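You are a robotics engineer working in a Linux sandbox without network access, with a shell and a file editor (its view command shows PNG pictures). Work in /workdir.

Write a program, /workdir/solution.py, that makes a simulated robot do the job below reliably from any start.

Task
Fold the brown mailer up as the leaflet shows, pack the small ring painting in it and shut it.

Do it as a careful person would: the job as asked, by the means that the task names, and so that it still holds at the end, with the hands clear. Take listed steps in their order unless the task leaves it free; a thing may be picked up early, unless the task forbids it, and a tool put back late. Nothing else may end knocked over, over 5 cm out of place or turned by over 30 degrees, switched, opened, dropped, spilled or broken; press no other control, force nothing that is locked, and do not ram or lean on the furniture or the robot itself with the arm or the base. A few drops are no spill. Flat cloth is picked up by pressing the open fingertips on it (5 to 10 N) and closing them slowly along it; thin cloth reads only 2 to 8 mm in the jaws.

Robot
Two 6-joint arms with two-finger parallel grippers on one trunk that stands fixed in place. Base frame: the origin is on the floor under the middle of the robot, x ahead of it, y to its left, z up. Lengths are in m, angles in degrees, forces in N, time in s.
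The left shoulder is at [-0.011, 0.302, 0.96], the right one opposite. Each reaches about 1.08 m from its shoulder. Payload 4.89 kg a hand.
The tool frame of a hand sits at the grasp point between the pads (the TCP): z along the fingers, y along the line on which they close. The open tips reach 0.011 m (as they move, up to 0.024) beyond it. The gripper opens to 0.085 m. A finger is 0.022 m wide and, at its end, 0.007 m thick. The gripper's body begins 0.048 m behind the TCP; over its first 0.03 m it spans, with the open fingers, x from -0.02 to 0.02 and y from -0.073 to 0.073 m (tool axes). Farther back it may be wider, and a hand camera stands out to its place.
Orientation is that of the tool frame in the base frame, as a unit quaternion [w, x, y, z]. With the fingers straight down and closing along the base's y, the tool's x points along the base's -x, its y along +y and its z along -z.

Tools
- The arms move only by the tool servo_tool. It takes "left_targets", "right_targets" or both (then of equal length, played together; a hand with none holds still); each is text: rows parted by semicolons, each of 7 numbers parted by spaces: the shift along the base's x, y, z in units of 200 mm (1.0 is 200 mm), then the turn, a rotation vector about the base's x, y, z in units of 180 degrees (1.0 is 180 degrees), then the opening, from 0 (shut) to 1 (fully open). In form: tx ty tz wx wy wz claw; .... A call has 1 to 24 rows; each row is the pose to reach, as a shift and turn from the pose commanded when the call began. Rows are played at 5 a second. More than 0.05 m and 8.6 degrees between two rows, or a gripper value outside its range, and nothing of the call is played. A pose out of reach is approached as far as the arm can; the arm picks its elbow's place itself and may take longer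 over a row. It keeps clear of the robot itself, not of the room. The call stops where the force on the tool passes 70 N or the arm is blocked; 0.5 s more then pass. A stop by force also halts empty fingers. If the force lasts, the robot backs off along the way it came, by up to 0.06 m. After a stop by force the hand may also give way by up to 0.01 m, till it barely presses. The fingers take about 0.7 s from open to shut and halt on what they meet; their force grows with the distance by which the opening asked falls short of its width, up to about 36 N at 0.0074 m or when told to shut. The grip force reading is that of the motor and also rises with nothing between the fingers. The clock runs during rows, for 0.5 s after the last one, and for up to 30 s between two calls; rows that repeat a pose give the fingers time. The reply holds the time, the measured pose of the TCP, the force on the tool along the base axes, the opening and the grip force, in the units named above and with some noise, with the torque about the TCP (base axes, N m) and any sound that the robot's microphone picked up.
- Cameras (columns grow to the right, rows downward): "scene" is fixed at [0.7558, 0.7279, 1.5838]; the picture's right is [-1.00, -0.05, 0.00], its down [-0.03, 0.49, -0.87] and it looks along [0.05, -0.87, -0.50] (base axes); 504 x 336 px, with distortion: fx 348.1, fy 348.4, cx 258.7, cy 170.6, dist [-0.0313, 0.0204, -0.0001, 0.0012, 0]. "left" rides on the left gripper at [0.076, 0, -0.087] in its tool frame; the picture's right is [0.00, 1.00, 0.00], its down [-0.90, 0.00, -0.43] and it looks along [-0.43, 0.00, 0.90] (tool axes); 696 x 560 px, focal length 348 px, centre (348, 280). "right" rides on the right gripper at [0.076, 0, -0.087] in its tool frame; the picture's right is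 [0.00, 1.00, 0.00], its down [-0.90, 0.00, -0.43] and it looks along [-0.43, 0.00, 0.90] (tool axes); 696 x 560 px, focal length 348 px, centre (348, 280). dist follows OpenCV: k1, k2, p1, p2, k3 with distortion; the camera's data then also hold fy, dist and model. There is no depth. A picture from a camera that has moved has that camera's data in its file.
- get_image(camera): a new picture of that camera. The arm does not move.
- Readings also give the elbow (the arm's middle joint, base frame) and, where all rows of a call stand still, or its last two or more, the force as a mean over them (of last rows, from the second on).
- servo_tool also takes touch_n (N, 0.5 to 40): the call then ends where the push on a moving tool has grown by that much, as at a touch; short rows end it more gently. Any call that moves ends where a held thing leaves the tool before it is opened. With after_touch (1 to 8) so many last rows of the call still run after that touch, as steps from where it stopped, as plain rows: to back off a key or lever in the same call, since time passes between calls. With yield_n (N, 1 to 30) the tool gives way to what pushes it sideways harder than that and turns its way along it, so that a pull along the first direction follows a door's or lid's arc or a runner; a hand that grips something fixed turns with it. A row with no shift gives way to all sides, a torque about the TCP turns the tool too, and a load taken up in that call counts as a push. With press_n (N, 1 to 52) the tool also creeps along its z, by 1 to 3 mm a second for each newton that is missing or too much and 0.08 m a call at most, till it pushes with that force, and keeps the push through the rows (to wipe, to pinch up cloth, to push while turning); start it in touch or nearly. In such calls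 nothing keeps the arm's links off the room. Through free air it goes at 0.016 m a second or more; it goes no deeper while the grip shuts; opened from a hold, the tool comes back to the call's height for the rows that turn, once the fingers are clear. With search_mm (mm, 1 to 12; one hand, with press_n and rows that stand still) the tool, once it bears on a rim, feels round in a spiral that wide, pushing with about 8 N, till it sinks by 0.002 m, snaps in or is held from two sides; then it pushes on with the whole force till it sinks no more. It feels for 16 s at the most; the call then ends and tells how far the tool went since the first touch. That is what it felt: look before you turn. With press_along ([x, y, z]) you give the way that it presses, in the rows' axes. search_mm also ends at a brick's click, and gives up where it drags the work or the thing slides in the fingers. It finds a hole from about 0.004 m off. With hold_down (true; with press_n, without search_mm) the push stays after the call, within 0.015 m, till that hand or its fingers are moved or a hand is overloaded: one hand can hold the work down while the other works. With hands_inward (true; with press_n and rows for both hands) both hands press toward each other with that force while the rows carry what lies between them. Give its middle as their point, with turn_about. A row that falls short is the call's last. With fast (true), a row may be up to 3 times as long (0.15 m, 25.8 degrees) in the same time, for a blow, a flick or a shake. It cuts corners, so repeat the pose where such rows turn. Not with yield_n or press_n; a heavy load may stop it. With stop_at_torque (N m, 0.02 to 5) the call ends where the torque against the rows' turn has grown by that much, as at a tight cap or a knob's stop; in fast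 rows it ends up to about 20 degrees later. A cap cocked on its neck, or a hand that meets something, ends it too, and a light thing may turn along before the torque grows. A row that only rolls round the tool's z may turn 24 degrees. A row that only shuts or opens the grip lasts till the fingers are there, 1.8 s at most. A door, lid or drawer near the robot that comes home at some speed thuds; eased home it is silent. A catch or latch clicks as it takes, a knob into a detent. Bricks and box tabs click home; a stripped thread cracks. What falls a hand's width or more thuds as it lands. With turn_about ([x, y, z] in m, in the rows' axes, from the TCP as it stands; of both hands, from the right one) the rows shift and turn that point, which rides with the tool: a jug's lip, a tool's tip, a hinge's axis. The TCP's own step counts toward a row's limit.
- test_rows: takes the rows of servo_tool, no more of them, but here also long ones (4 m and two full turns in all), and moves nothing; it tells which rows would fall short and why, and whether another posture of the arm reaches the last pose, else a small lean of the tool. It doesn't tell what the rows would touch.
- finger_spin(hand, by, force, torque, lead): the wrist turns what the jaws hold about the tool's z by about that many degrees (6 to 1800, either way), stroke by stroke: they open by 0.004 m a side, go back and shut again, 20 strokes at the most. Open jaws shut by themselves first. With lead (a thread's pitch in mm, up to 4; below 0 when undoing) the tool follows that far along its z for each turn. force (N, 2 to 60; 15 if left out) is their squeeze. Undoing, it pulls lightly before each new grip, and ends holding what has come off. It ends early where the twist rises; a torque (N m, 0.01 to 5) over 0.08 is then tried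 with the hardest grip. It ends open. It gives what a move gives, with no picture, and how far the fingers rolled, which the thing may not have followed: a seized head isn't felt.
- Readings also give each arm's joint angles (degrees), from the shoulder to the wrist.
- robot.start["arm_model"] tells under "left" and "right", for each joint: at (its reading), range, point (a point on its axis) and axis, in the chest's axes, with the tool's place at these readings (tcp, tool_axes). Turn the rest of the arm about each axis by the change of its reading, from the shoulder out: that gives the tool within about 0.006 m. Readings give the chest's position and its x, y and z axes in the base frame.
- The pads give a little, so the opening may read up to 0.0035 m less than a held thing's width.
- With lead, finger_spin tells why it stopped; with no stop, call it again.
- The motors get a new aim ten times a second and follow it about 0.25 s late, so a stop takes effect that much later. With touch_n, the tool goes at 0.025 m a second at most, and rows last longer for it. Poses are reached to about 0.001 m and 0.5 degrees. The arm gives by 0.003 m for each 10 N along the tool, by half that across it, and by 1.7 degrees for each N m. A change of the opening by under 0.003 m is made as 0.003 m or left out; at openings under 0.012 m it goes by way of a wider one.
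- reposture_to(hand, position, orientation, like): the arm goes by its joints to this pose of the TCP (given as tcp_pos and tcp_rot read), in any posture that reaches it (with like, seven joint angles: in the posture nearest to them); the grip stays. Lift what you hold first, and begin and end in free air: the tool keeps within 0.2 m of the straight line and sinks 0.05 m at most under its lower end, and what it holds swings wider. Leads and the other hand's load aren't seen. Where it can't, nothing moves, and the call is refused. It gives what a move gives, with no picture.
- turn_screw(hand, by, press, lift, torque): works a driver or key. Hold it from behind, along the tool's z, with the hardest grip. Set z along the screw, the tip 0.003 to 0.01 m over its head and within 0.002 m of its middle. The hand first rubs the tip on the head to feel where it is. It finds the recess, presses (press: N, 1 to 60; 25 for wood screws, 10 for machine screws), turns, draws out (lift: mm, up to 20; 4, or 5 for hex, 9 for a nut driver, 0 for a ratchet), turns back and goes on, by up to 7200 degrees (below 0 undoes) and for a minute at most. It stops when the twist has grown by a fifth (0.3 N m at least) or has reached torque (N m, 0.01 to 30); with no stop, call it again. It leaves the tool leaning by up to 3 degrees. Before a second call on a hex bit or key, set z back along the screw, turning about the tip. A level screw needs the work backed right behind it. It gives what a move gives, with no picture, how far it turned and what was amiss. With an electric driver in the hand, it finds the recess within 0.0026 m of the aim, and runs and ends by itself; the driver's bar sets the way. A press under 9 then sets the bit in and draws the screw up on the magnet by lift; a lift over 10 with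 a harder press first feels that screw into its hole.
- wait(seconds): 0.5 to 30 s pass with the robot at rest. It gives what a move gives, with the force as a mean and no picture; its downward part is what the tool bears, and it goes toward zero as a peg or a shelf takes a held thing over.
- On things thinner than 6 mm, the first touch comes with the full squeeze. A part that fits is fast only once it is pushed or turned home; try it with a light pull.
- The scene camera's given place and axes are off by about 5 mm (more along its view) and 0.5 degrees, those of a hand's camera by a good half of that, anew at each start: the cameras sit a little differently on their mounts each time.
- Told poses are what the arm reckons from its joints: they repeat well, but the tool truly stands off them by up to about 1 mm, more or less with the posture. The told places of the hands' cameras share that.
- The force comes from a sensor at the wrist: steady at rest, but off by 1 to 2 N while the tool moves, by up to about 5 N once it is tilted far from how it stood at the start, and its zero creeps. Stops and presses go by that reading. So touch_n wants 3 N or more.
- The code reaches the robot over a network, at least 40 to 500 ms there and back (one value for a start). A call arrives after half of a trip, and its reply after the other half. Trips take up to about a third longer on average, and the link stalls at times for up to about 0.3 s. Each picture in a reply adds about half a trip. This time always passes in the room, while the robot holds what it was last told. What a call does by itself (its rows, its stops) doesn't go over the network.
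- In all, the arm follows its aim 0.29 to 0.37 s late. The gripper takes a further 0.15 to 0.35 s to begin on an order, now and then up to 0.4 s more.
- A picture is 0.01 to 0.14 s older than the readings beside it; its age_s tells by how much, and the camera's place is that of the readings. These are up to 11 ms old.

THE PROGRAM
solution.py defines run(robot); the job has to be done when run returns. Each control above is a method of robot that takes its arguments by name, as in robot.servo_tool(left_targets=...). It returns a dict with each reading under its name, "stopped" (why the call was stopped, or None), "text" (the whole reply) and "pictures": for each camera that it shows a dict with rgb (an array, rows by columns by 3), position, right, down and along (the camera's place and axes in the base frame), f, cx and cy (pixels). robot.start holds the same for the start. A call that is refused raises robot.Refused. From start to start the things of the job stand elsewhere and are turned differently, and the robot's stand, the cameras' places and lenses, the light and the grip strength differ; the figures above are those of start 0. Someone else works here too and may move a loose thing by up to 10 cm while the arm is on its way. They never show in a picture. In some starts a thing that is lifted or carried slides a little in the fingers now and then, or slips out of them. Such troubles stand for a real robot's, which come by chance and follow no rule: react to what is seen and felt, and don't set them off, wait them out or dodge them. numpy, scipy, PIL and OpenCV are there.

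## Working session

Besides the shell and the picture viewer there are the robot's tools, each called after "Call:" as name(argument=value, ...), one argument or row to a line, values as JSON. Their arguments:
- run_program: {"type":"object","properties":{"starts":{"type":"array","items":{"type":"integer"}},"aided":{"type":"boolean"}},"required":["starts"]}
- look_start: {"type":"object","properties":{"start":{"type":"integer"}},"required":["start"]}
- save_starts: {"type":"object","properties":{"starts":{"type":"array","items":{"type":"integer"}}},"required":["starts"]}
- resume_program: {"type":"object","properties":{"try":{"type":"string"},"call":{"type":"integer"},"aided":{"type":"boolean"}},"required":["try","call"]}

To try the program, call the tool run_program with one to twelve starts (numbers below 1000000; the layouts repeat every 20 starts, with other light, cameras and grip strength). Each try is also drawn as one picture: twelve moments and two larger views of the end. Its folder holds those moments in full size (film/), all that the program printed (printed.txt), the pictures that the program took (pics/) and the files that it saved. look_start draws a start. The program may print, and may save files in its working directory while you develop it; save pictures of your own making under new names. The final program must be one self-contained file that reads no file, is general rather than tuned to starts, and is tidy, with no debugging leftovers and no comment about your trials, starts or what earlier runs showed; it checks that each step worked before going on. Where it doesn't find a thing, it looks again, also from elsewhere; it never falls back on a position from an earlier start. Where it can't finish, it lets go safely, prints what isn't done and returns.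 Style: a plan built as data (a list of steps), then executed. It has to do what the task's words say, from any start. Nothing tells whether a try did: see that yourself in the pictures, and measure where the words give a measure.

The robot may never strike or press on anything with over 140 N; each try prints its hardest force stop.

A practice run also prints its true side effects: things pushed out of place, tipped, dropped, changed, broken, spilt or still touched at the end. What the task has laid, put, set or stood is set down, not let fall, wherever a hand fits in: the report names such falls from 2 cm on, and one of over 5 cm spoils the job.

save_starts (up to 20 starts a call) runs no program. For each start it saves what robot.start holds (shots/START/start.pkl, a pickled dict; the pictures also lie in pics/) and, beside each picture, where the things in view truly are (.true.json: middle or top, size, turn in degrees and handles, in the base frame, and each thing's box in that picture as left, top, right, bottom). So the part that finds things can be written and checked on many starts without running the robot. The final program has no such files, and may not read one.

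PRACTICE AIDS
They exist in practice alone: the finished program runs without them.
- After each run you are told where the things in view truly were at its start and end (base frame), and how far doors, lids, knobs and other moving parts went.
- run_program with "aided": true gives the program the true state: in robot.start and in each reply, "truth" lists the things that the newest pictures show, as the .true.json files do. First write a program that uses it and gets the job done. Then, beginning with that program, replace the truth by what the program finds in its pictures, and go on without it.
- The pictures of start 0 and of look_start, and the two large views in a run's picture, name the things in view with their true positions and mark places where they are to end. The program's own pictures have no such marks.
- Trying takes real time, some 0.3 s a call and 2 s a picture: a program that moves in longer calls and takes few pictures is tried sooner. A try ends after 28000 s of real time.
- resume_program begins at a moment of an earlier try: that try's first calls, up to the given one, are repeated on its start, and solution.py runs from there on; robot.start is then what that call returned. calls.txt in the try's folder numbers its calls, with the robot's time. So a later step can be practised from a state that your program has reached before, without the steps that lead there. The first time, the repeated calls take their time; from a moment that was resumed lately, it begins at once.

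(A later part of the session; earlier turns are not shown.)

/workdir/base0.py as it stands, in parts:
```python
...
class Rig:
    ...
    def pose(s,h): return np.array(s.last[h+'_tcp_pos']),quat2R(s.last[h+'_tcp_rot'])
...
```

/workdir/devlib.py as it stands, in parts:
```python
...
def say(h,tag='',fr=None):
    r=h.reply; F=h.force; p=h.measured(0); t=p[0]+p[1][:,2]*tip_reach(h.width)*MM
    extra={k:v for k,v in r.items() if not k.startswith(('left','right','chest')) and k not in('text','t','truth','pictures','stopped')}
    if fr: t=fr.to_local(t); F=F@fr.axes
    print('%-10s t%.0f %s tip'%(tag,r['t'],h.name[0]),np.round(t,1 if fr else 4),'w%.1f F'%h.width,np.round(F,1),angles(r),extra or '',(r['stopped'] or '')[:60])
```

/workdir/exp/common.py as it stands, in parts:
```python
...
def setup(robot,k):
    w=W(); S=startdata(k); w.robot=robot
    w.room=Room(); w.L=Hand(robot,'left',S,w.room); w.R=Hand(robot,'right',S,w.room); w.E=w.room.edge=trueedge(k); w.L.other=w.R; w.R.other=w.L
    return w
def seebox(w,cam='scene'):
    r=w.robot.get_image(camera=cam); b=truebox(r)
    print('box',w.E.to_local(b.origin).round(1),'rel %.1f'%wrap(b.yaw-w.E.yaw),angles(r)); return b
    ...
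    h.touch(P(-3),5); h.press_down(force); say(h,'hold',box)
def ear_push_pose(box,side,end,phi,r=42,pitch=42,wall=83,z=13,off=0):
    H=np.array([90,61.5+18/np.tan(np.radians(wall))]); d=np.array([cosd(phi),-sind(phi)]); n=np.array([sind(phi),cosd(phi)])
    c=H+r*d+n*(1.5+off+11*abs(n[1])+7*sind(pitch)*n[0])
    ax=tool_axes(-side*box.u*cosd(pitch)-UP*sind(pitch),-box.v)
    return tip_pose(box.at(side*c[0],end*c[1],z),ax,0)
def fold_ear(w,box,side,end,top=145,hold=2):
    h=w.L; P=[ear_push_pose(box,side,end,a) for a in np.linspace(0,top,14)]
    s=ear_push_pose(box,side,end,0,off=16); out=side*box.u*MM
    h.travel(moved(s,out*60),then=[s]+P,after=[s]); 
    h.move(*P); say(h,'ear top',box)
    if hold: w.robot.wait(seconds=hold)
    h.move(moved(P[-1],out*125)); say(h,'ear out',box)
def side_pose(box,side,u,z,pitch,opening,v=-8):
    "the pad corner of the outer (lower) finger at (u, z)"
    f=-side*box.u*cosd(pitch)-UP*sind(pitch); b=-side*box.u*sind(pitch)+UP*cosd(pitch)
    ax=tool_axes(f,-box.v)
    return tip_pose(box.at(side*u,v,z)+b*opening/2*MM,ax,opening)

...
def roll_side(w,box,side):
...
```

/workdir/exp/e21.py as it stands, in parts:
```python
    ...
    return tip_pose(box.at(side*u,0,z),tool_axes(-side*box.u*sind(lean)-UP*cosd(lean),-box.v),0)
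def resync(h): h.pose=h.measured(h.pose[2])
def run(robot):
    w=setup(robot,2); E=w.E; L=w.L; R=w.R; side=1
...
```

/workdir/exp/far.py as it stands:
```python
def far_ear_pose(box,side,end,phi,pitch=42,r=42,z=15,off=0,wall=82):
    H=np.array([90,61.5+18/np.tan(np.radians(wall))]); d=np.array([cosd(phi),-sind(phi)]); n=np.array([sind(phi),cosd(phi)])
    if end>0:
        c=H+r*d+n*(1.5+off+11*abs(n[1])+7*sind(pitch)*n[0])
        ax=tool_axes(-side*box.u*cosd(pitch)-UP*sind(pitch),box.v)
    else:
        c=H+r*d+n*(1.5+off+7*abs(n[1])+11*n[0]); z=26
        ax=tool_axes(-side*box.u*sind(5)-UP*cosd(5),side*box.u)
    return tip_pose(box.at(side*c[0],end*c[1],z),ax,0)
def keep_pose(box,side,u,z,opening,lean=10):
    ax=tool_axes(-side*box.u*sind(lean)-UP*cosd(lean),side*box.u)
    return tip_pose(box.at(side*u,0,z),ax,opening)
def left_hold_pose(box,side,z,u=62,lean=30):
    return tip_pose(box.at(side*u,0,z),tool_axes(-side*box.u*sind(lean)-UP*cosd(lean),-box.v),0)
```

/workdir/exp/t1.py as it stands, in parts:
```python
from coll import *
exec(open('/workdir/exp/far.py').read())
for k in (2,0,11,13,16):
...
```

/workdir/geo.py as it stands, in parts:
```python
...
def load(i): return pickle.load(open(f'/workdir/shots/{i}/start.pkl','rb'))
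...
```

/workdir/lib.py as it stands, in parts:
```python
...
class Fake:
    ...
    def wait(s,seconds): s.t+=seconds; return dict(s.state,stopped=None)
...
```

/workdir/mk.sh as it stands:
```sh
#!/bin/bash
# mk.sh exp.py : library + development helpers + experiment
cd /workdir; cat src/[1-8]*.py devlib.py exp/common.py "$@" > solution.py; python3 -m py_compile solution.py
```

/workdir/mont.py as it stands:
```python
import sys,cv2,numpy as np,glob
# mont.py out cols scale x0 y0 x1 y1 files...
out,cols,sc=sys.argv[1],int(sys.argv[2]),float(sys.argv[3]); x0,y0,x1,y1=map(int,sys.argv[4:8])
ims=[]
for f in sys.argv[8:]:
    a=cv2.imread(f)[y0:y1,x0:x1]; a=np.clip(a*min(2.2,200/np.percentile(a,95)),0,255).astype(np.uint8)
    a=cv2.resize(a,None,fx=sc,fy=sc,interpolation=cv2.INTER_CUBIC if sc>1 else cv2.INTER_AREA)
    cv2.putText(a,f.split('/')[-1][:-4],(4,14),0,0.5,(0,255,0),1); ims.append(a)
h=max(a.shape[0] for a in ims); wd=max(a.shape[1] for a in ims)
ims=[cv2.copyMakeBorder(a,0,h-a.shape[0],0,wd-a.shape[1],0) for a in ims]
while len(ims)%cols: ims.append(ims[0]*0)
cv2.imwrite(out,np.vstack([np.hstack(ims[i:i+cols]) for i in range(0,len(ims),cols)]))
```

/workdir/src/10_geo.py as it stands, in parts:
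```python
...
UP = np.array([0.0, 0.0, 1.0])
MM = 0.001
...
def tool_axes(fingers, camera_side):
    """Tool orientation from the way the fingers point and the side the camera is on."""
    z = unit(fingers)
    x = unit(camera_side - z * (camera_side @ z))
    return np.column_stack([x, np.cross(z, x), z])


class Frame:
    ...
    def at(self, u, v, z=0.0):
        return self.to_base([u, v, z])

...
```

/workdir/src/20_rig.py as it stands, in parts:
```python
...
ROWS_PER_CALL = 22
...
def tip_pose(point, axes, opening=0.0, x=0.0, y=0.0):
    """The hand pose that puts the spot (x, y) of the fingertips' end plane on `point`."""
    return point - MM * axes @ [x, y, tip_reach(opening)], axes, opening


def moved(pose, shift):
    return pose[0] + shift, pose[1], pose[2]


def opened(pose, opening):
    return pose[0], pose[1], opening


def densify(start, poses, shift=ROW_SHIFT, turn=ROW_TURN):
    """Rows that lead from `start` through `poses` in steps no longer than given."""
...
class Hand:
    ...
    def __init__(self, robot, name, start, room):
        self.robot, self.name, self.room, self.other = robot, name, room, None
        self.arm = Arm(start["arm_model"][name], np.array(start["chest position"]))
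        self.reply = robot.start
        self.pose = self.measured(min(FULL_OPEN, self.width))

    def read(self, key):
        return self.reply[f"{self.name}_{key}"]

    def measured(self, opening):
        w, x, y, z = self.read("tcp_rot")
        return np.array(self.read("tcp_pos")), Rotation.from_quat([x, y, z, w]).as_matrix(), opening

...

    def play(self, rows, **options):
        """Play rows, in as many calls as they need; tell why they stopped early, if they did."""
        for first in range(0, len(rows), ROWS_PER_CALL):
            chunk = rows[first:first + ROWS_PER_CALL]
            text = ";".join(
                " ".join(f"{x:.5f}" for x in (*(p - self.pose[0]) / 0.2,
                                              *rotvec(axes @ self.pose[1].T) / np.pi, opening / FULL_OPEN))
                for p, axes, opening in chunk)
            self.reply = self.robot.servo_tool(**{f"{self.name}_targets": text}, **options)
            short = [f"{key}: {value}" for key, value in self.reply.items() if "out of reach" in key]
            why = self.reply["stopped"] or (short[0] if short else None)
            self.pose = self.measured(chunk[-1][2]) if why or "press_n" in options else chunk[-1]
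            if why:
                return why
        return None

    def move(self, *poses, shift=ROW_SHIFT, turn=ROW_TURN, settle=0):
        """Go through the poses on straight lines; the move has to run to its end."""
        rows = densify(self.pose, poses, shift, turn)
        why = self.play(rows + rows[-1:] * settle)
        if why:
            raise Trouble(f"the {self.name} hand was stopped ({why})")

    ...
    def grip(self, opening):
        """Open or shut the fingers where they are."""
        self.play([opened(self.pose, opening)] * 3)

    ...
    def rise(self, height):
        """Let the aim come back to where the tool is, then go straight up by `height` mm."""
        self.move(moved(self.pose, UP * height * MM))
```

```bash
cd /workdir; python3 - <<'E'
s=open('src/20_rig.py').read()
s=s.replace('''    def play(self, rows, **options):
        """Play rows, in as many calls as they need; tell why they stopped early, if they did."""
        for first in range(0, len(rows), ROWS_PER_CALL):
            chunk = rows[first:first + ROWS_PER_CALL]
''','''    def play(self, rows, **options):
        """Play rows, in as many calls as they need; tell why they stopped early, if they did."""
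        while rows:
            chunk, rows = rows[:ROWS_PER_CALL], rows[ROWS_PER_CALL:]
''')
s=s.replace('''            if why:
                return why
        return None
''','''            if why and "left the tool" in why and not self.holding:
                # Card that pried the fingers apart has sprung free: nothing was lost.
                row = int(why.split("row")[1].split()[0])
                rows = densify(self.pose, chunk[row - 1:row]) + chunk[row:] + rows
            elif why:
                return why
        return None
''')
s=s.replace("        self.reply = robot.start\n","        self.reply, self.holding = robot.start, False\n")
open('src/20_rig.py','w').write(s)
s=open('exp/common.py').read()
s=s.replace("wall=83,z=13","wall=88,z=13")
s+=open('exp/far.py').read()+"def resync(h): h.pose=h.measured(h.pose[2])\n"
open('exp/common.py','w').write(s)
E
cat > exp/e22.py <<'E'
def run(robot):
    w=setup(robot,2); E=w.E; L=w.L; R=w.R; side=1
    box=seebox(w,'left'); L.pose=opened(L.pose,0)
    L.move(moved(L.pose,box.u*0.13))
    fold_ear(w,box,side,1); fold_ear(w,box,side,-1)
    box=seebox(w,'left')
    roll_side(w,box,side)
E
./mk.sh exp/e22.py;  tail -3 runs/030_start2/calls.txt
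```

```text
65 140.2 s servo_tool
66 141.5 s servo_tool
67 141.7 s get_image
```

Call:
resume_program(
  try="030_start2",
  call=66,
  aided=true,
)

```text
start 2: the program ran to its end; ended at 192 s after 28 calls; force stops 0; side effects: art box left front ear is still touched; art box left back ear is still touched; art box lid is still touched; picture: runs/031_start2/film.png
truly, at the start (base frame, m): brown mailer middle [0.745, -0.301, 0.913], turned -132.0 degrees; small ring painting middle [0.99, -0.064, 0.967], turned -8.0 degrees; brown mailer inside top [0.748, -0.304, 0.914], turned -132.0 degrees; brown mailer right front ear middle [0.602, -0.329, 0.913], turned to -0.0 degrees (shut 90.0, open 0.0); brown mailer right inner wall middle [0.625, -0.434, 0.913], turned to 0.0 degrees (shut 90.0, open 0.0); brown mailer right wall top middle [0.645, -0.412, 0.913], turned to -0.0 degrees (shut 90.0, open 0.0); brown mailer right outer wall middle [0.665, -0.39, 0.913], turned to -0.0 degrees (shut 90.0, open 0.0)
truly, at the end (base frame, m): brown mailer middle [0.688, -0.221, 0.913], turned 137.0 degrees; brown mailer inside top [0.685, -0.224, 0.914], turned 137.0 degrees; brown mailer left front ear middle [0.774, -0.255, 0.937], turned to 97.9 degrees (shut 90.0, open 0.0); brown mailer left back ear middle [0.723, -0.303, 0.938], turned to 107.2 degrees (shut 90.0, open 0.0); brown mailer right wall top middle [0.622, -0.159, 0.967], turned to 70.6 degrees (shut 90.0, open 0.0); brown mailer left outer wall middle [0.775, -0.303, 0.913], turned to 0.8 degrees (shut 90.0, open 0.0); brown mailer right inner wall middle [0.626, -0.163, 0.942], turned to 104.0 degrees (shut 90.0, open 0.0); brown mailer right outer wall middle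 [0.619, -0.157, 0.939], turned to 89.5 degrees (shut 90.0, open 0.0); brown mailer right lid wing middle [0.562, -0.207, 1.026], turned to 0.3 degrees (shut 90.0, open 0.0); brown mailer right front ear middle [0.645, -0.135, 0.937], turned to 89.6 degrees (shut 90.0, open 0.0); brown mailer right back ear middle [0.598, -0.184, 0.938], turned to 89.5 degrees (shut 90.0, open 0.0); brown mailer left wall top middle [0.797, -0.323, 0.913], turned to 0.5 degrees (shut 90.0, open 0.0); brown mailer left lid wing middle [0.71, -0.345, 1.026], turned to 0.0 degrees (shut 90.0, open 0.0); brown mailer front wall middle [0.729, -0.176, 0.939], turned to 91.6 degrees (shut 90.0, open 0.0); brown mailer back wall middle [0.646, -0.266, 0.939], turned to 89.5 degrees (shut 90.0, open 0.0); brown mailer left inner wall middle [0.819, -0.343, 0.914], turned to 0.1 degrees (shut 90.0, open 0.0)
truly, parts that move: brown mailer right front ear turns from 90 (shut) to 0 (open) degrees: -0 at the start, -1.1 to 151.1 on the way, 89.6 at the end; brown mailer right inner wall turns from 90 (shut) to 0 (open) degrees: 0 at the start, -0.9 to 104.3 on the way, 104 at the end; brown mailer right wall top turns from 90 (shut) to 0 (open) degrees: -0 at the start, -1.2 to 98.7 on the way, 70.6 at the end; brown mailer right outer wall turns from 90 (shut) to 0 (open) degrees: -0 at the start, -1.7 to 90.5 on the way, 89.5 at the end; brown mailer right back ear turns from 90 (shut) to 0 (open) degrees: -1 at the start, -1 to 144.8 on the way, 89.5 at the end; brown mailer left back ear turns from 90 (shut) to 0 (open) degrees: 77.8 at the start, 77.6 to 108.9 on the way, 107.2 at the end; brown mailer left front ear turns from 90 (shut) to 0 (open) degrees: 76.8 at the start, 76.8 to 104.7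 on the way, 97.9 at the end; brown mailer left lid wing turns from 90 (shut) to 0 (open) degrees: 0 at the start, 0 to 0 on the way, 0 at the end
0, 0)  
3/4        t176 l tip [73.8 -8.7 49.8] w47.4 F [ 2.1 -0.4  3.3] back 90, front 92, L back ear 109, L front ear 101, lid -13, R back ear 90, R front ear 90, R inner 21, R outer 90, R top 69 ([0.69, -0.221, 0.912], 136.0, 0)  
vertical   t178 l tip [73.  -8.6 42.3] w47.7 F [1.6 0.8 5.4] back 90, front 92, L back ear 109, L front ear 101, lid -13, R back ear 90, R front ear 90, R inner 41, R outer 90, R top 71 ([0.69, -0.221, 0.912], 136.0, 0)  
box [ 0.2 96.1  0. ] rel -88.2 back 90, front 92, L back ear 109, L front ear 101, R back ear 90, R front ear 90, R inner 41, R outer 90, R top 71 ([0.69, -0.221, 0.912], 136.0, 0)
down       t180 l tip [71.6 -8.6 17.2] w44.8 F [-0.6  0.3  1.9] back 90, front 92, L back ear 109, L front ear 101, R back ear 90, R front ear 90, R inner 38, R outer 90, R top 98 ([0.69, -0.221, 0.912], 136.0, 0)  
box [ 0.4 96.3  0. ] rel -88.3 back 90, front 92, L back ear 109, L front ear 101, lid -13, R back ear 90, R front ear 90, R inner 38, R outer 90, R top 98 ([0.69, -0.221, 0.912], 136.0, 0)
closing    t184 l tip [82.4 -8.7 16.9] w24.4 F [-1.7 -0.1  2.6] back 90, front 92, L back ear 109, L front ear 101, lid -13, R back ear 90, R front ear 90, R inner 60, R outer 90, R top 99 ([0.689, -0.221, 0.912], 136.0, 0)  
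box [ 0.5 96.1  0. ] rel -88.3 back 90, front 92, L back ear 109, L front ear 101, lid -13, R back ear 90, R front ear 90, R inner 60, R outer 90, R top 99 ([0.689, -0.221, 0.912], 136.0, 0)
closing    t185 l tip [86.3 -7.4 16.9] w19.6 F [-6.5  0.6  2.6] back 90, front 91, L back ear 107, L front ear 98, lid -12, R back ear 90, R front ear 90, R inner 79, R outer 89, R top 86 ([0.688, -0.221, 0.912], 137.0, 0)  
closed     t188 l tip [89.1 -7.3 17.7] w14.1 F [-6.3  1.5  2.8] back 90, front 92, L back ear 107, L front ear 98, lid -12, R back ear 90, R front ear 90, R inner 102, R outer 89, R top 72 ([0.688, -0.221, 0.912], 137.0, 0)  
box [ 1.2 94.8  0. ] rel -87.5 back 90, front 92, L back ear 107, L front ear 98, lid -12, R back ear 90, R front ear 90, R inner 102, R outer 89, R top 72 ([0.688, -0.221, 0.912], 137.0, 0)
opened     t190 l tip [89.3 -7.3 18.3] w30.3 F [-0.9  0.1  0.6] back 90, front 92, L back ear 107, L front ear 98, R back ear 90, R front ear 90, R inner 104, R outer 90, R top 70 ([0.688, -0.221, 0.913], 137.0, 0)  
box [ 1.4 94.7  0. ] rel -87.4 back 90, front 92, L back ear 107, L front ear 98, R back ear 90, R front ear 90, R inner 104, R outer 90, R top 71 ([0.688, -0.221, 0.913], 137.0, 0)
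```

```bash
cd /workdir; cat runs/031_start2/printed.txt | cut -c1-250; tail -12 runs/031_start2/calls.txt; cat > exp/e23.py <<'E'
def run(robot):
    w=setup(robot,2); E=w.E; L=w.L; R=w.R; side=1
    box=seebox(w,'left'); L.pose=opened(L.pose,9); S=lambda *a,**k: side_pose(box,side,*a,**k)
    for o in (6,3,0):
        L.play([opened(L.pose,o)]*3); say(L,'closing',box); print(L.read('grip_force'))
    seebox(w,'left')
    L.move(moved(L.pose,-UP*4*MM),settle=2); say(L,'down',box); seebox(w,'left')
    L.grip(30); say(L,'opened',box); L.rise(70); seebox(w,'left')
E
./mk.sh exp/e23.py
```

```text
box [-1.8 96.7  0. ] rel -89.4 back 88, front 91, L back ear 109, L front ear 104, lid -10, R outer -2 ([0.691, -0.22, 0.912], 135.0, 0)
ear top    t150 l tip [62.4 27.4 12.8] w0.0 F [ 1.8  0.9 -0.7] back 88, front 91, L back ear 108, L front ear 104, lid -11, R back ear 145, R outer -2 ([0.692, -0.22, 0.913], 135.0, 0)  
ear out    t154 l tip [186.7  27.5  12.9] w0.0 F [ 0.7  1.4 -0.7] back 88, front 91, L back ear 108, L front ear 104, lid -11, R back ear 81, R outer -2 ([0.691, -0.22, 0.912], 135.0, 0)  
ear top    t160 l tip [ 62.1 -26.7  13.5] w0.0 F [ 2.2  1.8 -0.6] back 88, front 92, L back ear 107, L front ear 100, lid -11, R back ear 81, R front ear 151, R outer -2 ([0.689, -0.221, 0.912], 137.0, 0)  
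ear out    t164 l tip [187.2 -26.5  13.4] w0.0 F [ 0.8  1.3 -0.5] back 89, front 92, L back ear 107, L front ear 100, lid -12, R front ear 85, R outer -2 ([0.689, -0.221, 0.912], 137.0, 0)  
box [ 0.5 95.5  0. ] rel -87.6 back 89, front 92, L back ear 107, L front ear 100, lid -12, R back ear 81, R front ear 85, R outer -2 ([0.689, -0.221, 0.912], 137.0, 0)
under      t168 l tip [134.4  -9.  -24.4] w0.0 F [ 2.   1.8 -0.7] back 90, front 92, L back ear 108, L front ear 100, lid -12, R back ear 81, R front ear 85, R outer 3 ([0.689, -0.221, 0.912], 137.0, 0)  
outer      t171 l tip [94.4 -8.8 42. ] w0.0 F [ 3.7  1.4 -0.4] back 89, front 92, L back ear 109, L front ear 101, lid -12, R back ear 90, R front ear 90, R outer 88 ([0.689, -0.221, 0.914], 137.0, 1)  
half       t174 l tip [79.2 -8.9 55.8] w46.2 F [ 3.3 -0.3  1.8] back 90, front 92, L back ear 109, L front ear 101, lid -13, R back ear 90, R front ear 90, R inner 12, R outer 90, R top 51 ([0.69, -0.221, 0.912], 136.0, 0)  
3/4        t176 l tip [73.8 -8.7 49.8] w47.4 F [ 2.1 -0.4  3.3] back 90, front 92, L back ear 109, L front ear 101, lid -13, R back ear 90, R front ear 90, R inner 21, R outer 90, R top 69 ([0.69, -0.221, 0.912], 136.0, 0)  
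vertical   t178 l tip [73.  -8.6 42.3] w47.7 F [1.6 0.8 5.4] back 90, front 92, L back ear 109, L front ear 101, lid -13, R back ear 90, R front ear 90, R inner 41, R outer 90, R top 71 ([0.69, -0.221, 0.912], 136.0, 0)  
box [ 0.2 96.1  0. ] rel -88.2 back 90, front 92, L back ear 109, L front ear 101, R back ear 90, R front ear 90, R inner 41, R outer 90, R top 71 ([0.69, -0.221, 0.912], 136.0, 0)
down       t180 l tip [71.6 -8.6 17.2] w44.8 F [-0.6  0.3  1.9] back 90, front 92, L back ear 109, L front ear 101, R back ear 90, R front ear 90, R inner 38, R outer 90, R top 98 ([0.69, -0.221, 0.912], 136.0, 0)  
box [ 0.4 96.3  0. ] rel -88.3 back 90, front 92, L back ear 109, L front ear 101, lid -13, R back ear 90, R front ear 90, R inner 38, R outer 90, R top 98 ([0.69, -0.221, 0.912], 136.0, 0)
closing    t184 l tip [82.4 -8.7 16.9] w24.4 F [-1.7 -0.1  2.6] back 90, front 92, L back ear 109, L front ear 101, lid -13, R back ear 90, R front ear 90, R inner 60, R outer 90, R top 99 ([0.689, -0.221, 0.912], 136.0, 0)  
box [ 0.5 96.1  0. ] rel -88.3 back 90, front 92, L back ear 109, L front ear 101, lid -13, R back ear 90, R front ear 90, R inner 60, R outer 90, R top 99 ([0.689, -0.221, 0.912], 136.0, 0)
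closing    t185 l tip [86.3 -7.4 16.9] w19.6 F [-6.5  0.6  2.6] back 90, front 91, L back ear 107, L front ear 98, lid -12, R back ear 90, R front ear 90, R inner 79, R outer 89, R top 86 ([0.688, -0.221, 0.912], 137.0, 0)  
closed     t188 l tip [89.1 -7.3 17.7] w14.1 F [-6.3  1.5  2.8] back 90, front 92, L back ear 107, L front ear 98, lid -12, R back ear 90, R front ear 90, R inner 102, R outer 89, R top 72 ([0.688, -0.221, 0.912], 137.0, 0)  
box [ 1.2 94.8  0. ] rel -87.5 back 90, front 92, L back ear 107, L front ear 98, lid -12, R back ear 90, R front ear 90, R inner 102, R outer 89, R top 72 ([0.688, -0.221, 0.912], 137.0, 0)
opened     t190 l tip [89.3 -7.3 18.3] w30.3 F [-0.9  0.1  0.6] back 90, front 92, L back ear 107, L front ear 98, R back ear 90, R front ear 90, R inner 104, R outer 90, R top 70 ([0.688, -0.221, 0.913], 137.0, 0)  
box [ 1.4 94.7  0. ] rel -87.4 back 90, front 92, L back ear 107, L front ear 98, R back ear 90, R front ear 90, R inner 104, R outer 90, R top 71 ([0.688, -0.221, 0.913], 137.0, 0)
83 178.0 s get_image
84 180.3 s servo_tool
85 180.6 s get_image
86 182.3 s servo_tool
87 183.5 s servo_tool
88 183.7 s get_image
89 185.3 s servo_tool
90 187.5 s servo_tool
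91 187.7 s get_image
92 190.2 s servo_tool
93 191.5 s servo_tool
94 191.8 s get_image
```

Call:
resume_program(
  try="031_start2",
  call=90,
  aided=true,
)

```text
start 2: the program ran to its end; ended at 200 s after 10 calls; force stops 0; side effects: art box left front ear is still touched; art box left back ear is still touched; art box lid is still touched; picture: runs/032_start2/film.png
truly, at the start (base frame, m): brown mailer middle [0.745, -0.301, 0.913], turned -132.0 degrees; small ring painting middle [0.99, -0.064, 0.967], turned -8.0 degrees; brown mailer inside top [0.748, -0.304, 0.914], turned -132.0 degrees; brown mailer right front ear middle [0.602, -0.329, 0.913], turned to -0.0 degrees (shut 90.0, open 0.0); brown mailer right inner wall middle [0.625, -0.434, 0.913], turned to 0.0 degrees (shut 90.0, open 0.0); brown mailer right wall top middle [0.645, -0.412, 0.913], turned to -0.0 degrees (shut 90.0, open 0.0); brown mailer right outer wall middle [0.665, -0.39, 0.913], turned to -0.0 degrees (shut 90.0, open 0.0)
truly, at the end (base frame, m): brown mailer middle [0.688, -0.221, 0.912], turned 137.0 degrees; brown mailer inside top [0.685, -0.224, 0.914], turned 137.0 degrees; brown mailer left front ear middle [0.774, -0.255, 0.937], turned to 97.9 degrees (shut 90.0, open 0.0); brown mailer right wall top middle [0.622, -0.159, 0.967], turned to 69.5 degrees (shut 90.0, open 0.0); brown mailer left back ear middle [0.723, -0.303, 0.938], turned to 107.0 degrees (shut 90.0, open 0.0); brown mailer left outer wall middle [0.775, -0.303, 0.913], turned to 0.8 degrees (shut 90.0, open 0.0); brown mailer right inner wall middle [0.625, -0.162, 0.942], turned to 109.1 degrees (shut 90.0, open 0.0); brown mailer right outer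 wall middle [0.62, -0.157, 0.939], turned to 89.8 degrees (shut 90.0, open 0.0); brown mailer right front ear middle [0.645, -0.135, 0.937], turned to 89.6 degrees (shut 90.0, open 0.0); brown mailer right lid wing middle [0.563, -0.206, 1.026], turned to 0.3 degrees (shut 90.0, open 0.0); brown mailer right back ear middle [0.599, -0.184, 0.938], turned to 89.6 degrees (shut 90.0, open 0.0); brown mailer left wall top middle [0.797, -0.323, 0.913], turned to 0.5 degrees (shut 90.0, open 0.0); brown mailer left lid wing middle [0.71, -0.345, 1.026], turned to 0.0 degrees (shut 90.0, open 0.0); brown mailer front wall middle [0.729, -0.177, 0.939], turned to 91.6 degrees (shut 90.0, open 0.0); brown mailer back wall middle [0.646, -0.266, 0.939], turned to 90.0 degrees (shut 90.0, open 0.0); brown mailer left inner wall middle [0.818, -0.343, 0.914], turned to 0.1 degrees (shut 90.0, open 0.0)
truly, parts that move: brown mailer right front ear turns from 90 (shut) to 0 (open) degrees: -0 at the start, -1.1 to 151.1 on the way, 89.6 at the end; brown mailer right inner wall turns from 90 (shut) to 0 (open) degrees: 0 at the start, -0.9 to 110 on the way, 109.1 at the end; brown mailer right wall top turns from 90 (shut) to 0 (open) degrees: -0 at the start, -1.2 to 98.7 on the way, 69.5 at the end; brown mailer right outer wall turns from 90 (shut) to 0 (open) degrees: -0 at the start, -1.7 to 90.5 on the way, 89.8 at the end; brown mailer left back ear turns from 90 (shut) to 0 (open) degrees: 108.6 at the start, 107 to 108.9 on the way, 107 at the end; brown mailer left front ear turns from 90 (shut) to 0 (open) degrees: 104.3 at the start, 97.9 to 104.3 on the way, 97.9 at the end; brown mailer left outer wall turns from 90 (shut) to 0 (open) degrees: -0 at the start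, -0 to 1.1 on the way, 0.8 at the end; brown mailer left lid wing turns from 90 (shut) to 0 (open) degrees: 0 at the start, 0 to 0 on the way, 0 at the end
box [ 1.2 94.8  0. ] rel -87.5 back 90, front 92, L back ear 107, L front ear 98, lid -12, R back ear 90, R front ear 90, R inner 102, R outer 89, R top 72 ([0.688, -0.221, 0.912], 137.0, 0)
closing    t190 l tip [90.2 -8.4 17.7] w9.2 F [-0.8  0.9  4.8] back 90, front 92, L back ear 107, L front ear 98, lid -12, R back ear 90, R front ear 90, R inner 110, R outer 90, R top 70 ([0.688, -0.221, 0.912], 137.0, 0)  
7.5
closing    t192 l tip [90.2 -8.4 17.7] w9.2 F [0.  1.5 5.3] back 90, front 92, L back ear 107, L front ear 98, lid -12, R back ear 90, R front ear 90, R inner 110, R outer 90, R top 70 ([0.688, -0.221, 0.912], 137.0, 0)  
17.0
closing    t193 l tip [90.2 -8.4 17.7] w9.2 F [0.  1.6 5.2] back 90, front 92, L back ear 107, L front ear 98, lid -12, R back ear 90, R front ear 90, R inner 110, R outer 90, R top 70 ([0.688, -0.221, 0.912], 137.0, 0)  
17.3
box [ 1.4 95.   0. ] rel -87.6 back 90, front 92, L back ear 107, L front ear 98, lid -12, R back ear 90, R front ear 90, R inner 110, R outer 90, R top 70 ([0.688, -0.221, 0.912], 137.0, 0)
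down       t195 l tip [90.2 -8.5 17.7] w9.2 F [ 1.   1.6 12.2] back 90, front 92, L back ear 107, L front ear 98, R back ear 90, R front ear 90, R inner 110, R outer 90, R top 70 ([0.688, -0.221, 0.912], 137.0, 0)  
box [ 1.4 95.   0. ] rel -87.6 back 90, front 92, L back ear 107, L front ear 98, R back ear 90, R front ear 90, R inner 110, R outer 90, R top 70 ([0.688, -0.221, 0.912], 137.0, 0)
opened     t198 l tip [90.6 -8.4 18.8] w30.3 F [-0.9  0.2  0.5] back 90, front 92, L back ear 107, L front ear 98, R back ear 90, R front ear 90, R inner 109, R outer 90, R top 70 ([0.688, -0.221, 0.913], 137.0, 0)  
box [ 1.4 95.   0. ] rel -87.6 back 90, front 92, L back ear 107, L front ear 98, R back ear 90, R front ear 90, R inner 109, R outer 90, R top 70 ([0.688, -0.221, 0.913], 137.0, 0)
```

```bash
cd /workdir; ls runs/032_start2/pics; python3 - <<'E'
import json,glob
f=sorted(glob.glob('/workdir/shots/2/pics/*.true.json'))
print(f)
seen=set()
for g in f:
    d=json.load(open(g)); d=d['things'] if isinstance(d,dict) else d
    for t in d:
        if t['name'] not in seen and ('right' in t['name'] or t['name'] in('brown mailer','brown mailer inside')):
            seen.add(t['name']); print(t)
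E
./py mont.py v/m1.png 2 1.2 0 0 696 560 runs/032_start2/pics/*_left.png
```

```text
126_left.json
126_left.png
130_left.json
130_left.png
132_left.json
132_left.png
136_left.json
136_left.png
['/workdir/shots/2/pics/000_left.true.json', '/workdir/shots/2/pics/000_right.true.json', '/workdir/shots/2/pics/000_scene.true.json']
{'name': 'brown mailer', 'centre': [0.745, -0.301, 0.913], 'size': [0.186, 0.123, 0.003], 'yaw': -132.0, 'tilt': 0, 'foot_top_z': [0.911, 0.914], 'box': [0, 338, 136, 435]}
{'name': 'brown mailer inside', 'top': [0.748, -0.304, 0.914], 'size': [0.142, 0.096], 'yaw': -132.0}
{'name': 'brown mailer right front ear', 'centre': [0.602, -0.329, 0.913], 'handles': [[0.59, -0.348, 0.913]], 'moves': 'turns', 'axis': [-0.74, 0.67, 0.0], 'pivot': [0.619, -0.308, 0.913], 'now': -0.0, 'shut_open': [90.0, 0.0], 'box': [0, 298, 30, 339]}
{'name': 'brown mailer right inner wall', 'centre': [0.625, -0.434, 0.913], 'handles': [[0.613, -0.447, 0.913]], 'moves': 'turns', 'axis': [-0.74, 0.67, 0.0], 'pivot': [0.642, -0.414, 0.913], 'now': 0.0, 'shut_open': [90.0, 0.0]}
{'name': 'brown mailer right wall top', 'centre': [0.645, -0.412, 0.913], 'moves': 'turns', 'axis': [-0.74, 0.67, 0.0], 'pivot': [0.647, -0.409, 0.913], 'now': -0.0, 'shut_open': [90.0, 0.0]}
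{'name': 'brown mailer right outer wall', 'centre': [0.665, -0.39, 0.913], 'moves': 'turns', 'axis': [-0.74, 0.67, 0.0], 'pivot': [0.683, -0.37, 0.913], 'now': -0.0, 'shut_open': [90.0, 0.0], 'box': [0, 331, 13, 358]}
```

View /workdir/v/m1.png

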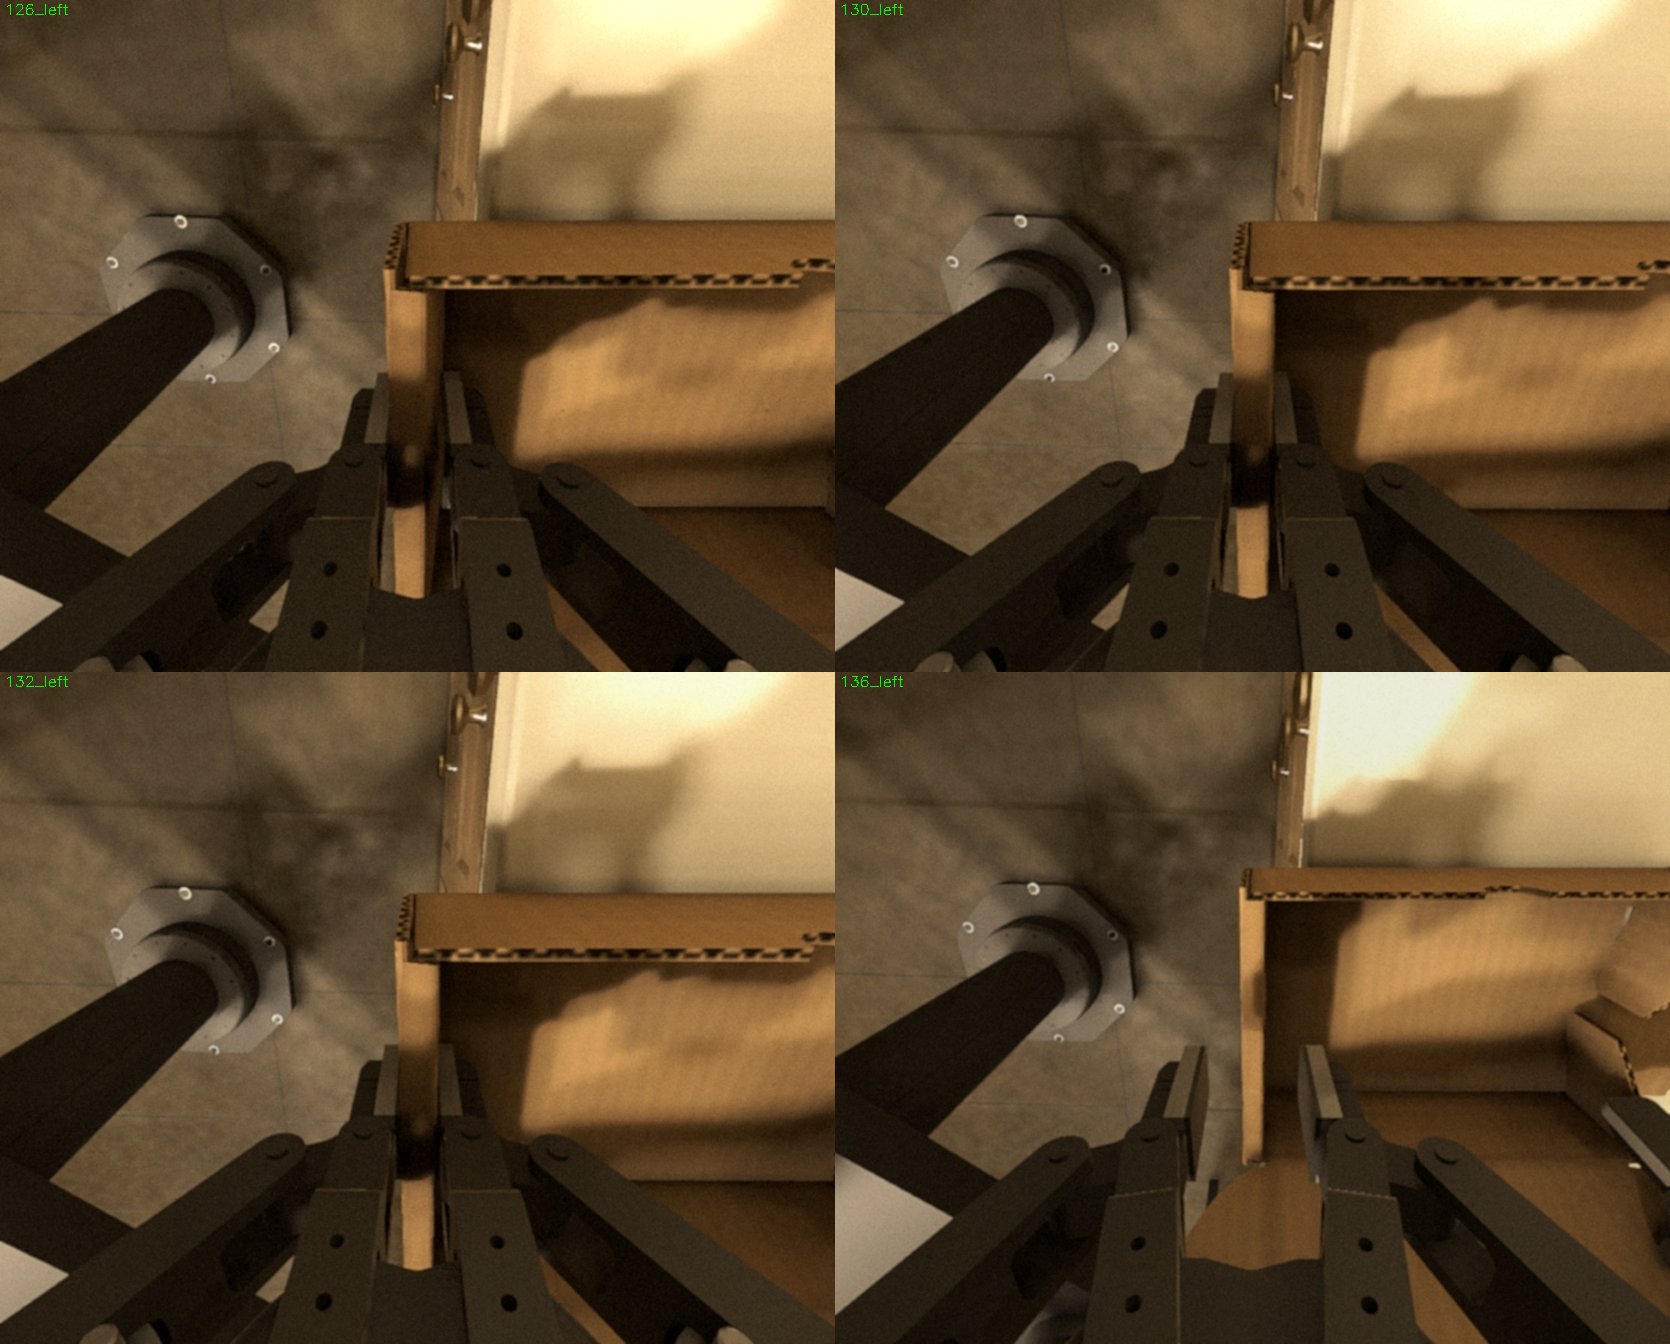

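```bash
cd /workdir; tail -3 runs/032_start2/calls.txt; cat > exp/e24.py <<'E'
def run(robot):
    w=setup(robot,2); E=w.E; L=w.L; R=w.R; side=1
    box=seebox(w,'left'); L.pose=opened(L.pose,0)
    P=lambda z: tip_pose(box.at(89,-8,z),tool_axes(-UP,-box.v),0)
    L.move(P(80),P(62),settle=2)
    for z in (58,57,56,55,54,53,52,51):
        L.move(P(z),settle=2); say(L,'press %d'%z,box)
        if 'click' in L.reply['text'] or 'sound' in L.reply['text']: print(L.reply['text'][:300])
    L.rise(30); seebox(w,'left')
E
./mk.sh exp/e24.py
```

```text
98 198.2 s servo_tool
99 199.5 s servo_tool
100 199.8 s get_image
```

Call:
resume_program(
  try="032_start2",
  call=99,
  aided=true,
)

```text
start 2: the program ran to its end; ended at 216 s after 12 calls; force stops 0; side effects: art box left front ear is still touched; art box left back ear is still touched; art box lid is still touched; picture: runs/033_start2/film.png
truly, at the start (base frame, m): brown mailer middle [0.745, -0.301, 0.913], turned -132.0 degrees; small ring painting middle [0.99, -0.064, 0.967], turned -8.0 degrees; brown mailer inside top [0.748, -0.304, 0.914], turned -132.0 degrees; brown mailer right front ear middle [0.602, -0.329, 0.913], turned to -0.0 degrees (shut 90.0, open 0.0); brown mailer right inner wall middle [0.625, -0.434, 0.913], turned to 0.0 degrees (shut 90.0, open 0.0); brown mailer right wall top middle [0.645, -0.412, 0.913], turned to -0.0 degrees (shut 90.0, open 0.0); brown mailer right outer wall middle [0.665, -0.39, 0.913], turned to -0.0 degrees (shut 90.0, open 0.0)
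truly, at the end (base frame, m): brown mailer middle [0.688, -0.221, 0.912], turned 137.0 degrees; brown mailer inside top [0.685, -0.224, 0.914], turned 137.0 degrees; brown mailer left front ear middle [0.774, -0.255, 0.937], turned to 97.6 degrees (shut 90.0, open 0.0); brown mailer left back ear middle [0.723, -0.303, 0.938], turned to 106.9 degrees (shut 90.0, open 0.0); brown mailer right inner wall middle [0.615, -0.153, 0.964], turned to 64.5 degrees (shut 90.0, open 0.0); brown mailer right wall top middle [0.596, -0.135, 0.957], turned to 56.2 degrees (shut 90.0, open 0.0); brown mailer left outer wall middle [0.775, -0.303, 0.913], turned to 0.8 degrees (shut 90.0, open 0.0); brown mailer right front ear middle [0.644, -0.135, 0.937], turned to 88.3 degrees (shut 90.0, open 0.0); brown mailer right lid wing middle [0.563, -0.206, 1.026], turned to 0.3 degrees (shut 90.0, open 0.0); brown mailer right outer wall middle [0.607, -0.146, 0.933], turned to 51.0 degrees (shut 90.0, open 0.0); brown mailer right back ear middle [0.597, -0.184, 0.938], turned to 87.1 degrees (shut 90.0, open 0.0); brown mailer left wall top middle [0.797, -0.323, 0.913], turned to 0.5 degrees (shut 90.0, open 0.0); brown mailer left lid wing middle [0.71, -0.345, 1.026], turned to 0.0 degrees (shut 90.0, open 0.0); brown mailer front wall middle [0.729, -0.177, 0.939], turned to 92.0 degrees (shut 90.0, open 0.0); brown mailer back wall middle [0.646, -0.266, 0.939], turned to 90.1 degrees (shut 90.0, open 0.0); brown mailer left inner wall middle [0.818, -0.343, 0.914], turned to 0.1 degrees (shut 90.0, open 0.0)
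truly, parts that move: brown mailer right front ear turns from 90 (shut) to 0 (open) degrees: -0 at the start, -0 to 89.6 on the way, 88.3 at the end; brown mailer right inner wall turns from 90 (shut) to 0 (open) degrees: 0 at the start, 0 to 110 on the way, 64.5 at the end; brown mailer right wall top turns from 90 (shut) to 0 (open) degrees: -0 at the start, -0 to 71.8 on the way, 56.2 at the end; brown mailer right outer wall turns from 90 (shut) to 0 (open) degrees: -0 at the start, -0 to 90 on the way, 51 at the end; brown mailer right back ear turns from 90 (shut) to 0 (open) degrees: 89.5 at the start, 87 to 89.6 on the way, 87.1 at the end; brown mailer left front ear turns from 90 (shut) to 0 (open) degrees: 98.1 at the start, 97.6 to 98.1 on the way, 97.6 at the end; brown mailer left back ear turns from 90 (shut) to 0 (open) degrees: 107.3 at the start, 106.9 to 107.3 on the way, 106.9 at the end; brown mailer left outer wall turns from 90 (shut) to 0 (open) degrees: 0.8 at the start, 0.8 to 0.8 on the way, 0.8 at the end
box [ 1.4 95.   0. ] rel -87.6 back 90, front 92, L back ear 107, L front ear 98, lid -12, R back ear 90, R inner 109, R outer 90, R top 70 ([0.688, -0.221, 0.913], 137.0, 0)
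press 58   t203 l tip [88.5 -7.7 58.6] w0.0 F [-0.5 -0.2  0.7] back 90, front 92, L back ear 107, L front ear 98, lid -12, R back ear 87, R inner 64, R outer 51, R top 54 ([0.688, -0.221, 0.912], 137.0, 0)  
press 57   t205 l tip [88.7 -8.5 57.1] w0.0 F [-0.3 -0.2  1. ] back 90, front 92, L back ear 107, L front ear 98, lid -12, R back ear 87, R inner 65, R outer 51, R top 56 ([0.688, -0.221, 0.912], 137.0, 0)  
press 56   t207 l tip [88.6 -8.  56.4] w0.0 F [-0.5 -0.4  2. ] back 90, front 92, L back ear 107, L front ear 98, lid -12, R back ear 87, R inner 65, R outer 51, R top 56 ([0.688, -0.221, 0.912], 137.0, 0)  
press 55   t209 l tip [88.6 -7.9 56.2] w0.0 F [ 1.2 -1.5  4.1] back 90, front 92, L back ear 107, L front ear 98, lid -12, R back ear 87, R inner 65, R outer 51, R top 56 ([0.688, -0.221, 0.912], 137.0, 0)  
press 54   t210 l tip [88.6 -7.8 56.1] w0.0 F [-1.2 -0.5  6.1] back 90, front 92, L back ear 107, L front ear 98, lid -12, R back ear 87, R inner 65, R outer 51, R top 56 ([0.688, -0.221, 0.912], 137.0, 0)  
press 53   t212 l tip [88.7 -7.8 56. ] w0.0 F [-1.1 -0.5  7.9] back 90, front 92, L back ear 107, L front ear 98, lid -13, R back ear 87, R inner 65, R outer 51, R top 56 ([0.688, -0.221, 0.912], 137.0, 0)  
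press 52   t213 l tip [88.5 -7.7 55.9] w0.0 F [ 1.6 -1.5  9.7] back 90, front 92, L back ear 107, L front ear 98, lid -13, R back ear 88, R inner 65, R outer 51, R top 56 ([0.688, -0.221, 0.912], 137.0, 0)  
press 51   t215 l tip [88.6 -7.7 55.9] w0.0 F [-0.6 -0.7 11.7] back 90, front 92, L back ear 107, L front ear 98, lid -13, R back ear 88, R inner 65, R outer 51, R top 56 ([0.688, -0.221, 0.912], 137.0, 0)  
box [ 1.5 94.8  0. ] rel -87.5 back 90, front 92, L back ear 107, L front ear 98, R back ear 87, R front ear 88, R inner 64, R outer 51, R top 56 ([0.688, -0.221, 0.912], 137.0, 0)
```

```bash
cd /workdir; sed -n 90,95p runs/032_start2/calls.txt; cat > exp/e25.py <<'E'
def run(robot):
    w=setup(robot,2); E=w.E; L=w.L; R=w.R; side=1
    box=seebox(w,'left'); L.pose=opened(L.pose,6)
    for i in range(6):
        L.play([moved(L.pose,-UP*2*MM)]*2); say(L,'down',box); print(L.read('grip_force'))
    L.grip(30); say(L,'opened',box); L.rise(70); seebox(w,'left'); robot.wait(seconds=10); seebox(w,'left')
E
./mk.sh exp/e25.py
```

```text
90 187.5 s servo_tool
91 187.8 s get_image
92 190.1 s servo_tool
93 191.7 s servo_tool
94 193.2 s servo_tool
95 193.5 s get_image
```

Call:
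resume_program(
  try="032_start2",
  call=92,
  aided=true,
)

```text
start 2: the program ran to its end; ended at 215 s after 12 calls; force stops 0; side effects: art box left front ear is still touched; art box left back ear is still touched; art box lid is still touched; picture: runs/034_start2/film.png
truly, at the start (base frame, m): brown mailer middle [0.745, -0.301, 0.913], turned -132.0 degrees; small ring painting middle [0.99, -0.064, 0.967], turned -8.0 degrees; brown mailer inside top [0.748, -0.304, 0.914], turned -132.0 degrees; brown mailer right front ear middle [0.602, -0.329, 0.913], turned to -0.0 degrees (shut 90.0, open 0.0); brown mailer right inner wall middle [0.625, -0.434, 0.913], turned to 0.0 degrees (shut 90.0, open 0.0); brown mailer right wall top middle [0.645, -0.412, 0.913], turned to -0.0 degrees (shut 90.0, open 0.0); brown mailer right outer wall middle [0.665, -0.39, 0.913], turned to -0.0 degrees (shut 90.0, open 0.0)
truly, at the end (base frame, m): brown mailer middle [0.688, -0.221, 0.913], turned 137.0 degrees; brown mailer inside top [0.685, -0.224, 0.914], turned 137.0 degrees; brown mailer right wall top middle [0.622, -0.159, 0.967], turned to 70.5 degrees (shut 90.0, open 0.0); brown mailer left front ear middle [0.774, -0.255, 0.937], turned to 97.8 degrees (shut 90.0, open 0.0); brown mailer left back ear middle [0.723, -0.303, 0.938], turned to 107.0 degrees (shut 90.0, open 0.0); brown mailer right inner wall middle [0.625, -0.162, 0.942], turned to 108.3 degrees (shut 90.0, open 0.0); brown mailer right outer wall middle [0.62, -0.157, 0.939], turned to 89.8 degrees (shut 90.0, open 0.0); brown mailer left outer wall middle [0.775, -0.303, 0.913], turned to 0.8 degrees (shut 90.0, open 0.0); brown mailer right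 front ear middle [0.645, -0.135, 0.937], turned to 89.6 degrees (shut 90.0, open 0.0); brown mailer right back ear middle [0.598, -0.184, 0.938], turned to 89.6 degrees (shut 90.0, open 0.0); brown mailer right lid wing middle [0.563, -0.206, 1.026], turned to 0.3 degrees (shut 90.0, open 0.0); brown mailer left wall top middle [0.797, -0.323, 0.913], turned to 0.5 degrees (shut 90.0, open 0.0); brown mailer left lid wing middle [0.711, -0.345, 1.026], turned to 0.0 degrees (shut 90.0, open 0.0); brown mailer front wall middle [0.729, -0.177, 0.939], turned to 91.6 degrees (shut 90.0, open 0.0); brown mailer back wall middle [0.646, -0.266, 0.939], turned to 90.1 degrees (shut 90.0, open 0.0); brown mailer left inner wall middle [0.818, -0.344, 0.914], turned to 0.1 degrees (shut 90.0, open 0.0)
truly, parts that move: brown mailer right front ear turns from 90 (shut) to 0 (open) degrees: -0 at the start, -0 to 89.6 on the way, 89.6 at the end; brown mailer right inner wall turns from 90 (shut) to 0 (open) degrees: 0 at the start, 0 to 110 on the way, 108.3 at the end; brown mailer right wall top turns from 90 (shut) to 0 (open) degrees: -0 at the start, -0 to 71.8 on the way, 70.5 at the end; brown mailer right outer wall turns from 90 (shut) to 0 (open) degrees: -0 at the start, -0 to 90 on the way, 89.8 at the end; brown mailer right back ear turns from 90 (shut) to 0 (open) degrees: 89.5 at the start, 89.5 to 89.6 on the way, 89.6 at the end; brown mailer left front ear turns from 90 (shut) to 0 (open) degrees: 98.1 at the start, 97.8 to 98.1 on the way, 97.8 at the end; brown mailer left back ear turns from 90 (shut) to 0 (open) degrees: 107.3 at the start, 107 to 107.3 on the way, 107 at the end; brown mailer left outer wall turns from 90 (shut) to 0 (open) degrees: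 0.8 at the start, 0.8 to 0.8 on the way, 0.8 at the end
box [ 1.4 95.   0. ] rel -87.6 back 90, front 92, L back ear 107, L front ear 98, lid -12, R back ear 90, R front ear 90, R inner 110, R outer 90, R top 70 ([0.688, -0.221, 0.912], 137.0, 0)
down       t192 l tip [90.5 -8.4 17.6] w9.2 F [0.8 1.3 8.6] back 90, front 92, L back ear 107, L front ear 98, lid -12, R back ear 90, R front ear 90, R inner 110, R outer 90, R top 70 ([0.688, -0.221, 0.912], 137.0, 0)  
7.4
down       t193 l tip [90.5 -8.5 17.2] w9.2 F [ 1.3  1.5 11.5] back 90, front 92, L back ear 107, L front ear 98, lid -12, R back ear 90, R front ear 90, R inner 110, R outer 90, R top 70 ([0.688, -0.221, 0.912], 137.0, 0)  
7.8
down       t194 l tip [90.4 -8.6 15.4] w9.2 F [ 1.3  1.2 12.1] back 90, front 92, L back ear 107, L front ear 98, lid -12, R back ear 90, R front ear 90, R inner 110, R outer 90, R top 71 ([0.688, -0.221, 0.912], 137.0, 0)  
7.9
down       t196 l tip [90.4 -8.7 13.2] w9.2 F [ 3.9  0.4 12.2] back 90, front 92, L back ear 107, L front ear 98, lid -12, R back ear 90, R front ear 90, R inner 109, R outer 90, R top 71 ([0.688, -0.221, 0.912], 137.0, 0)  
8.2
down       t198 l tip [90.3 -8.8 12. ] w9.2 F [ 3.4  0.6 12.5] back 90, front 92, L back ear 107, L front ear 98, lid -12, R back ear 90, R front ear 90, R inner 109, R outer 90, R top 71 ([0.688, -0.221, 0.912], 137.0, 0)  
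8.2
down       t199 l tip [90.5 -9.   9.7] w9.2 F [ 2.2  1.3 12.4] back 90, front 92, L back ear 107, L front ear 98, lid -12, R back ear 90, R front ear 90, R inner 109, R outer 90, R top 71 ([0.688, -0.221, 0.912], 137.0, 0)  
8.4
opened     t202 l tip [91.  -9.  10.4] w29.6 F [-0.7  0.1  0.4] back 90, front 92, L back ear 107, L front ear 98, lid -12, R back ear 90, R front ear 90, R inner 108, R outer 90, R top 70 ([0.688, -0.221, 0.912], 137.0, 0)  
box [ 1.4 95.   0. ] rel -87.6 back 90, front 92, L back ear 107, L front ear 98, lid -12, R back ear 90, R inner 108, R outer 90, R top 70 ([0.688, -0.221, 0.913], 137.0, 0)
box [ 1.4 95.   0. ] rel -87.6 back 90, front 92, L back ear 107, L front ear 98, lid -12, R back ear 90, R inner 108, R outer 90, R top 70 ([0.688, -0.221, 0.912], 137.0, 0)
```

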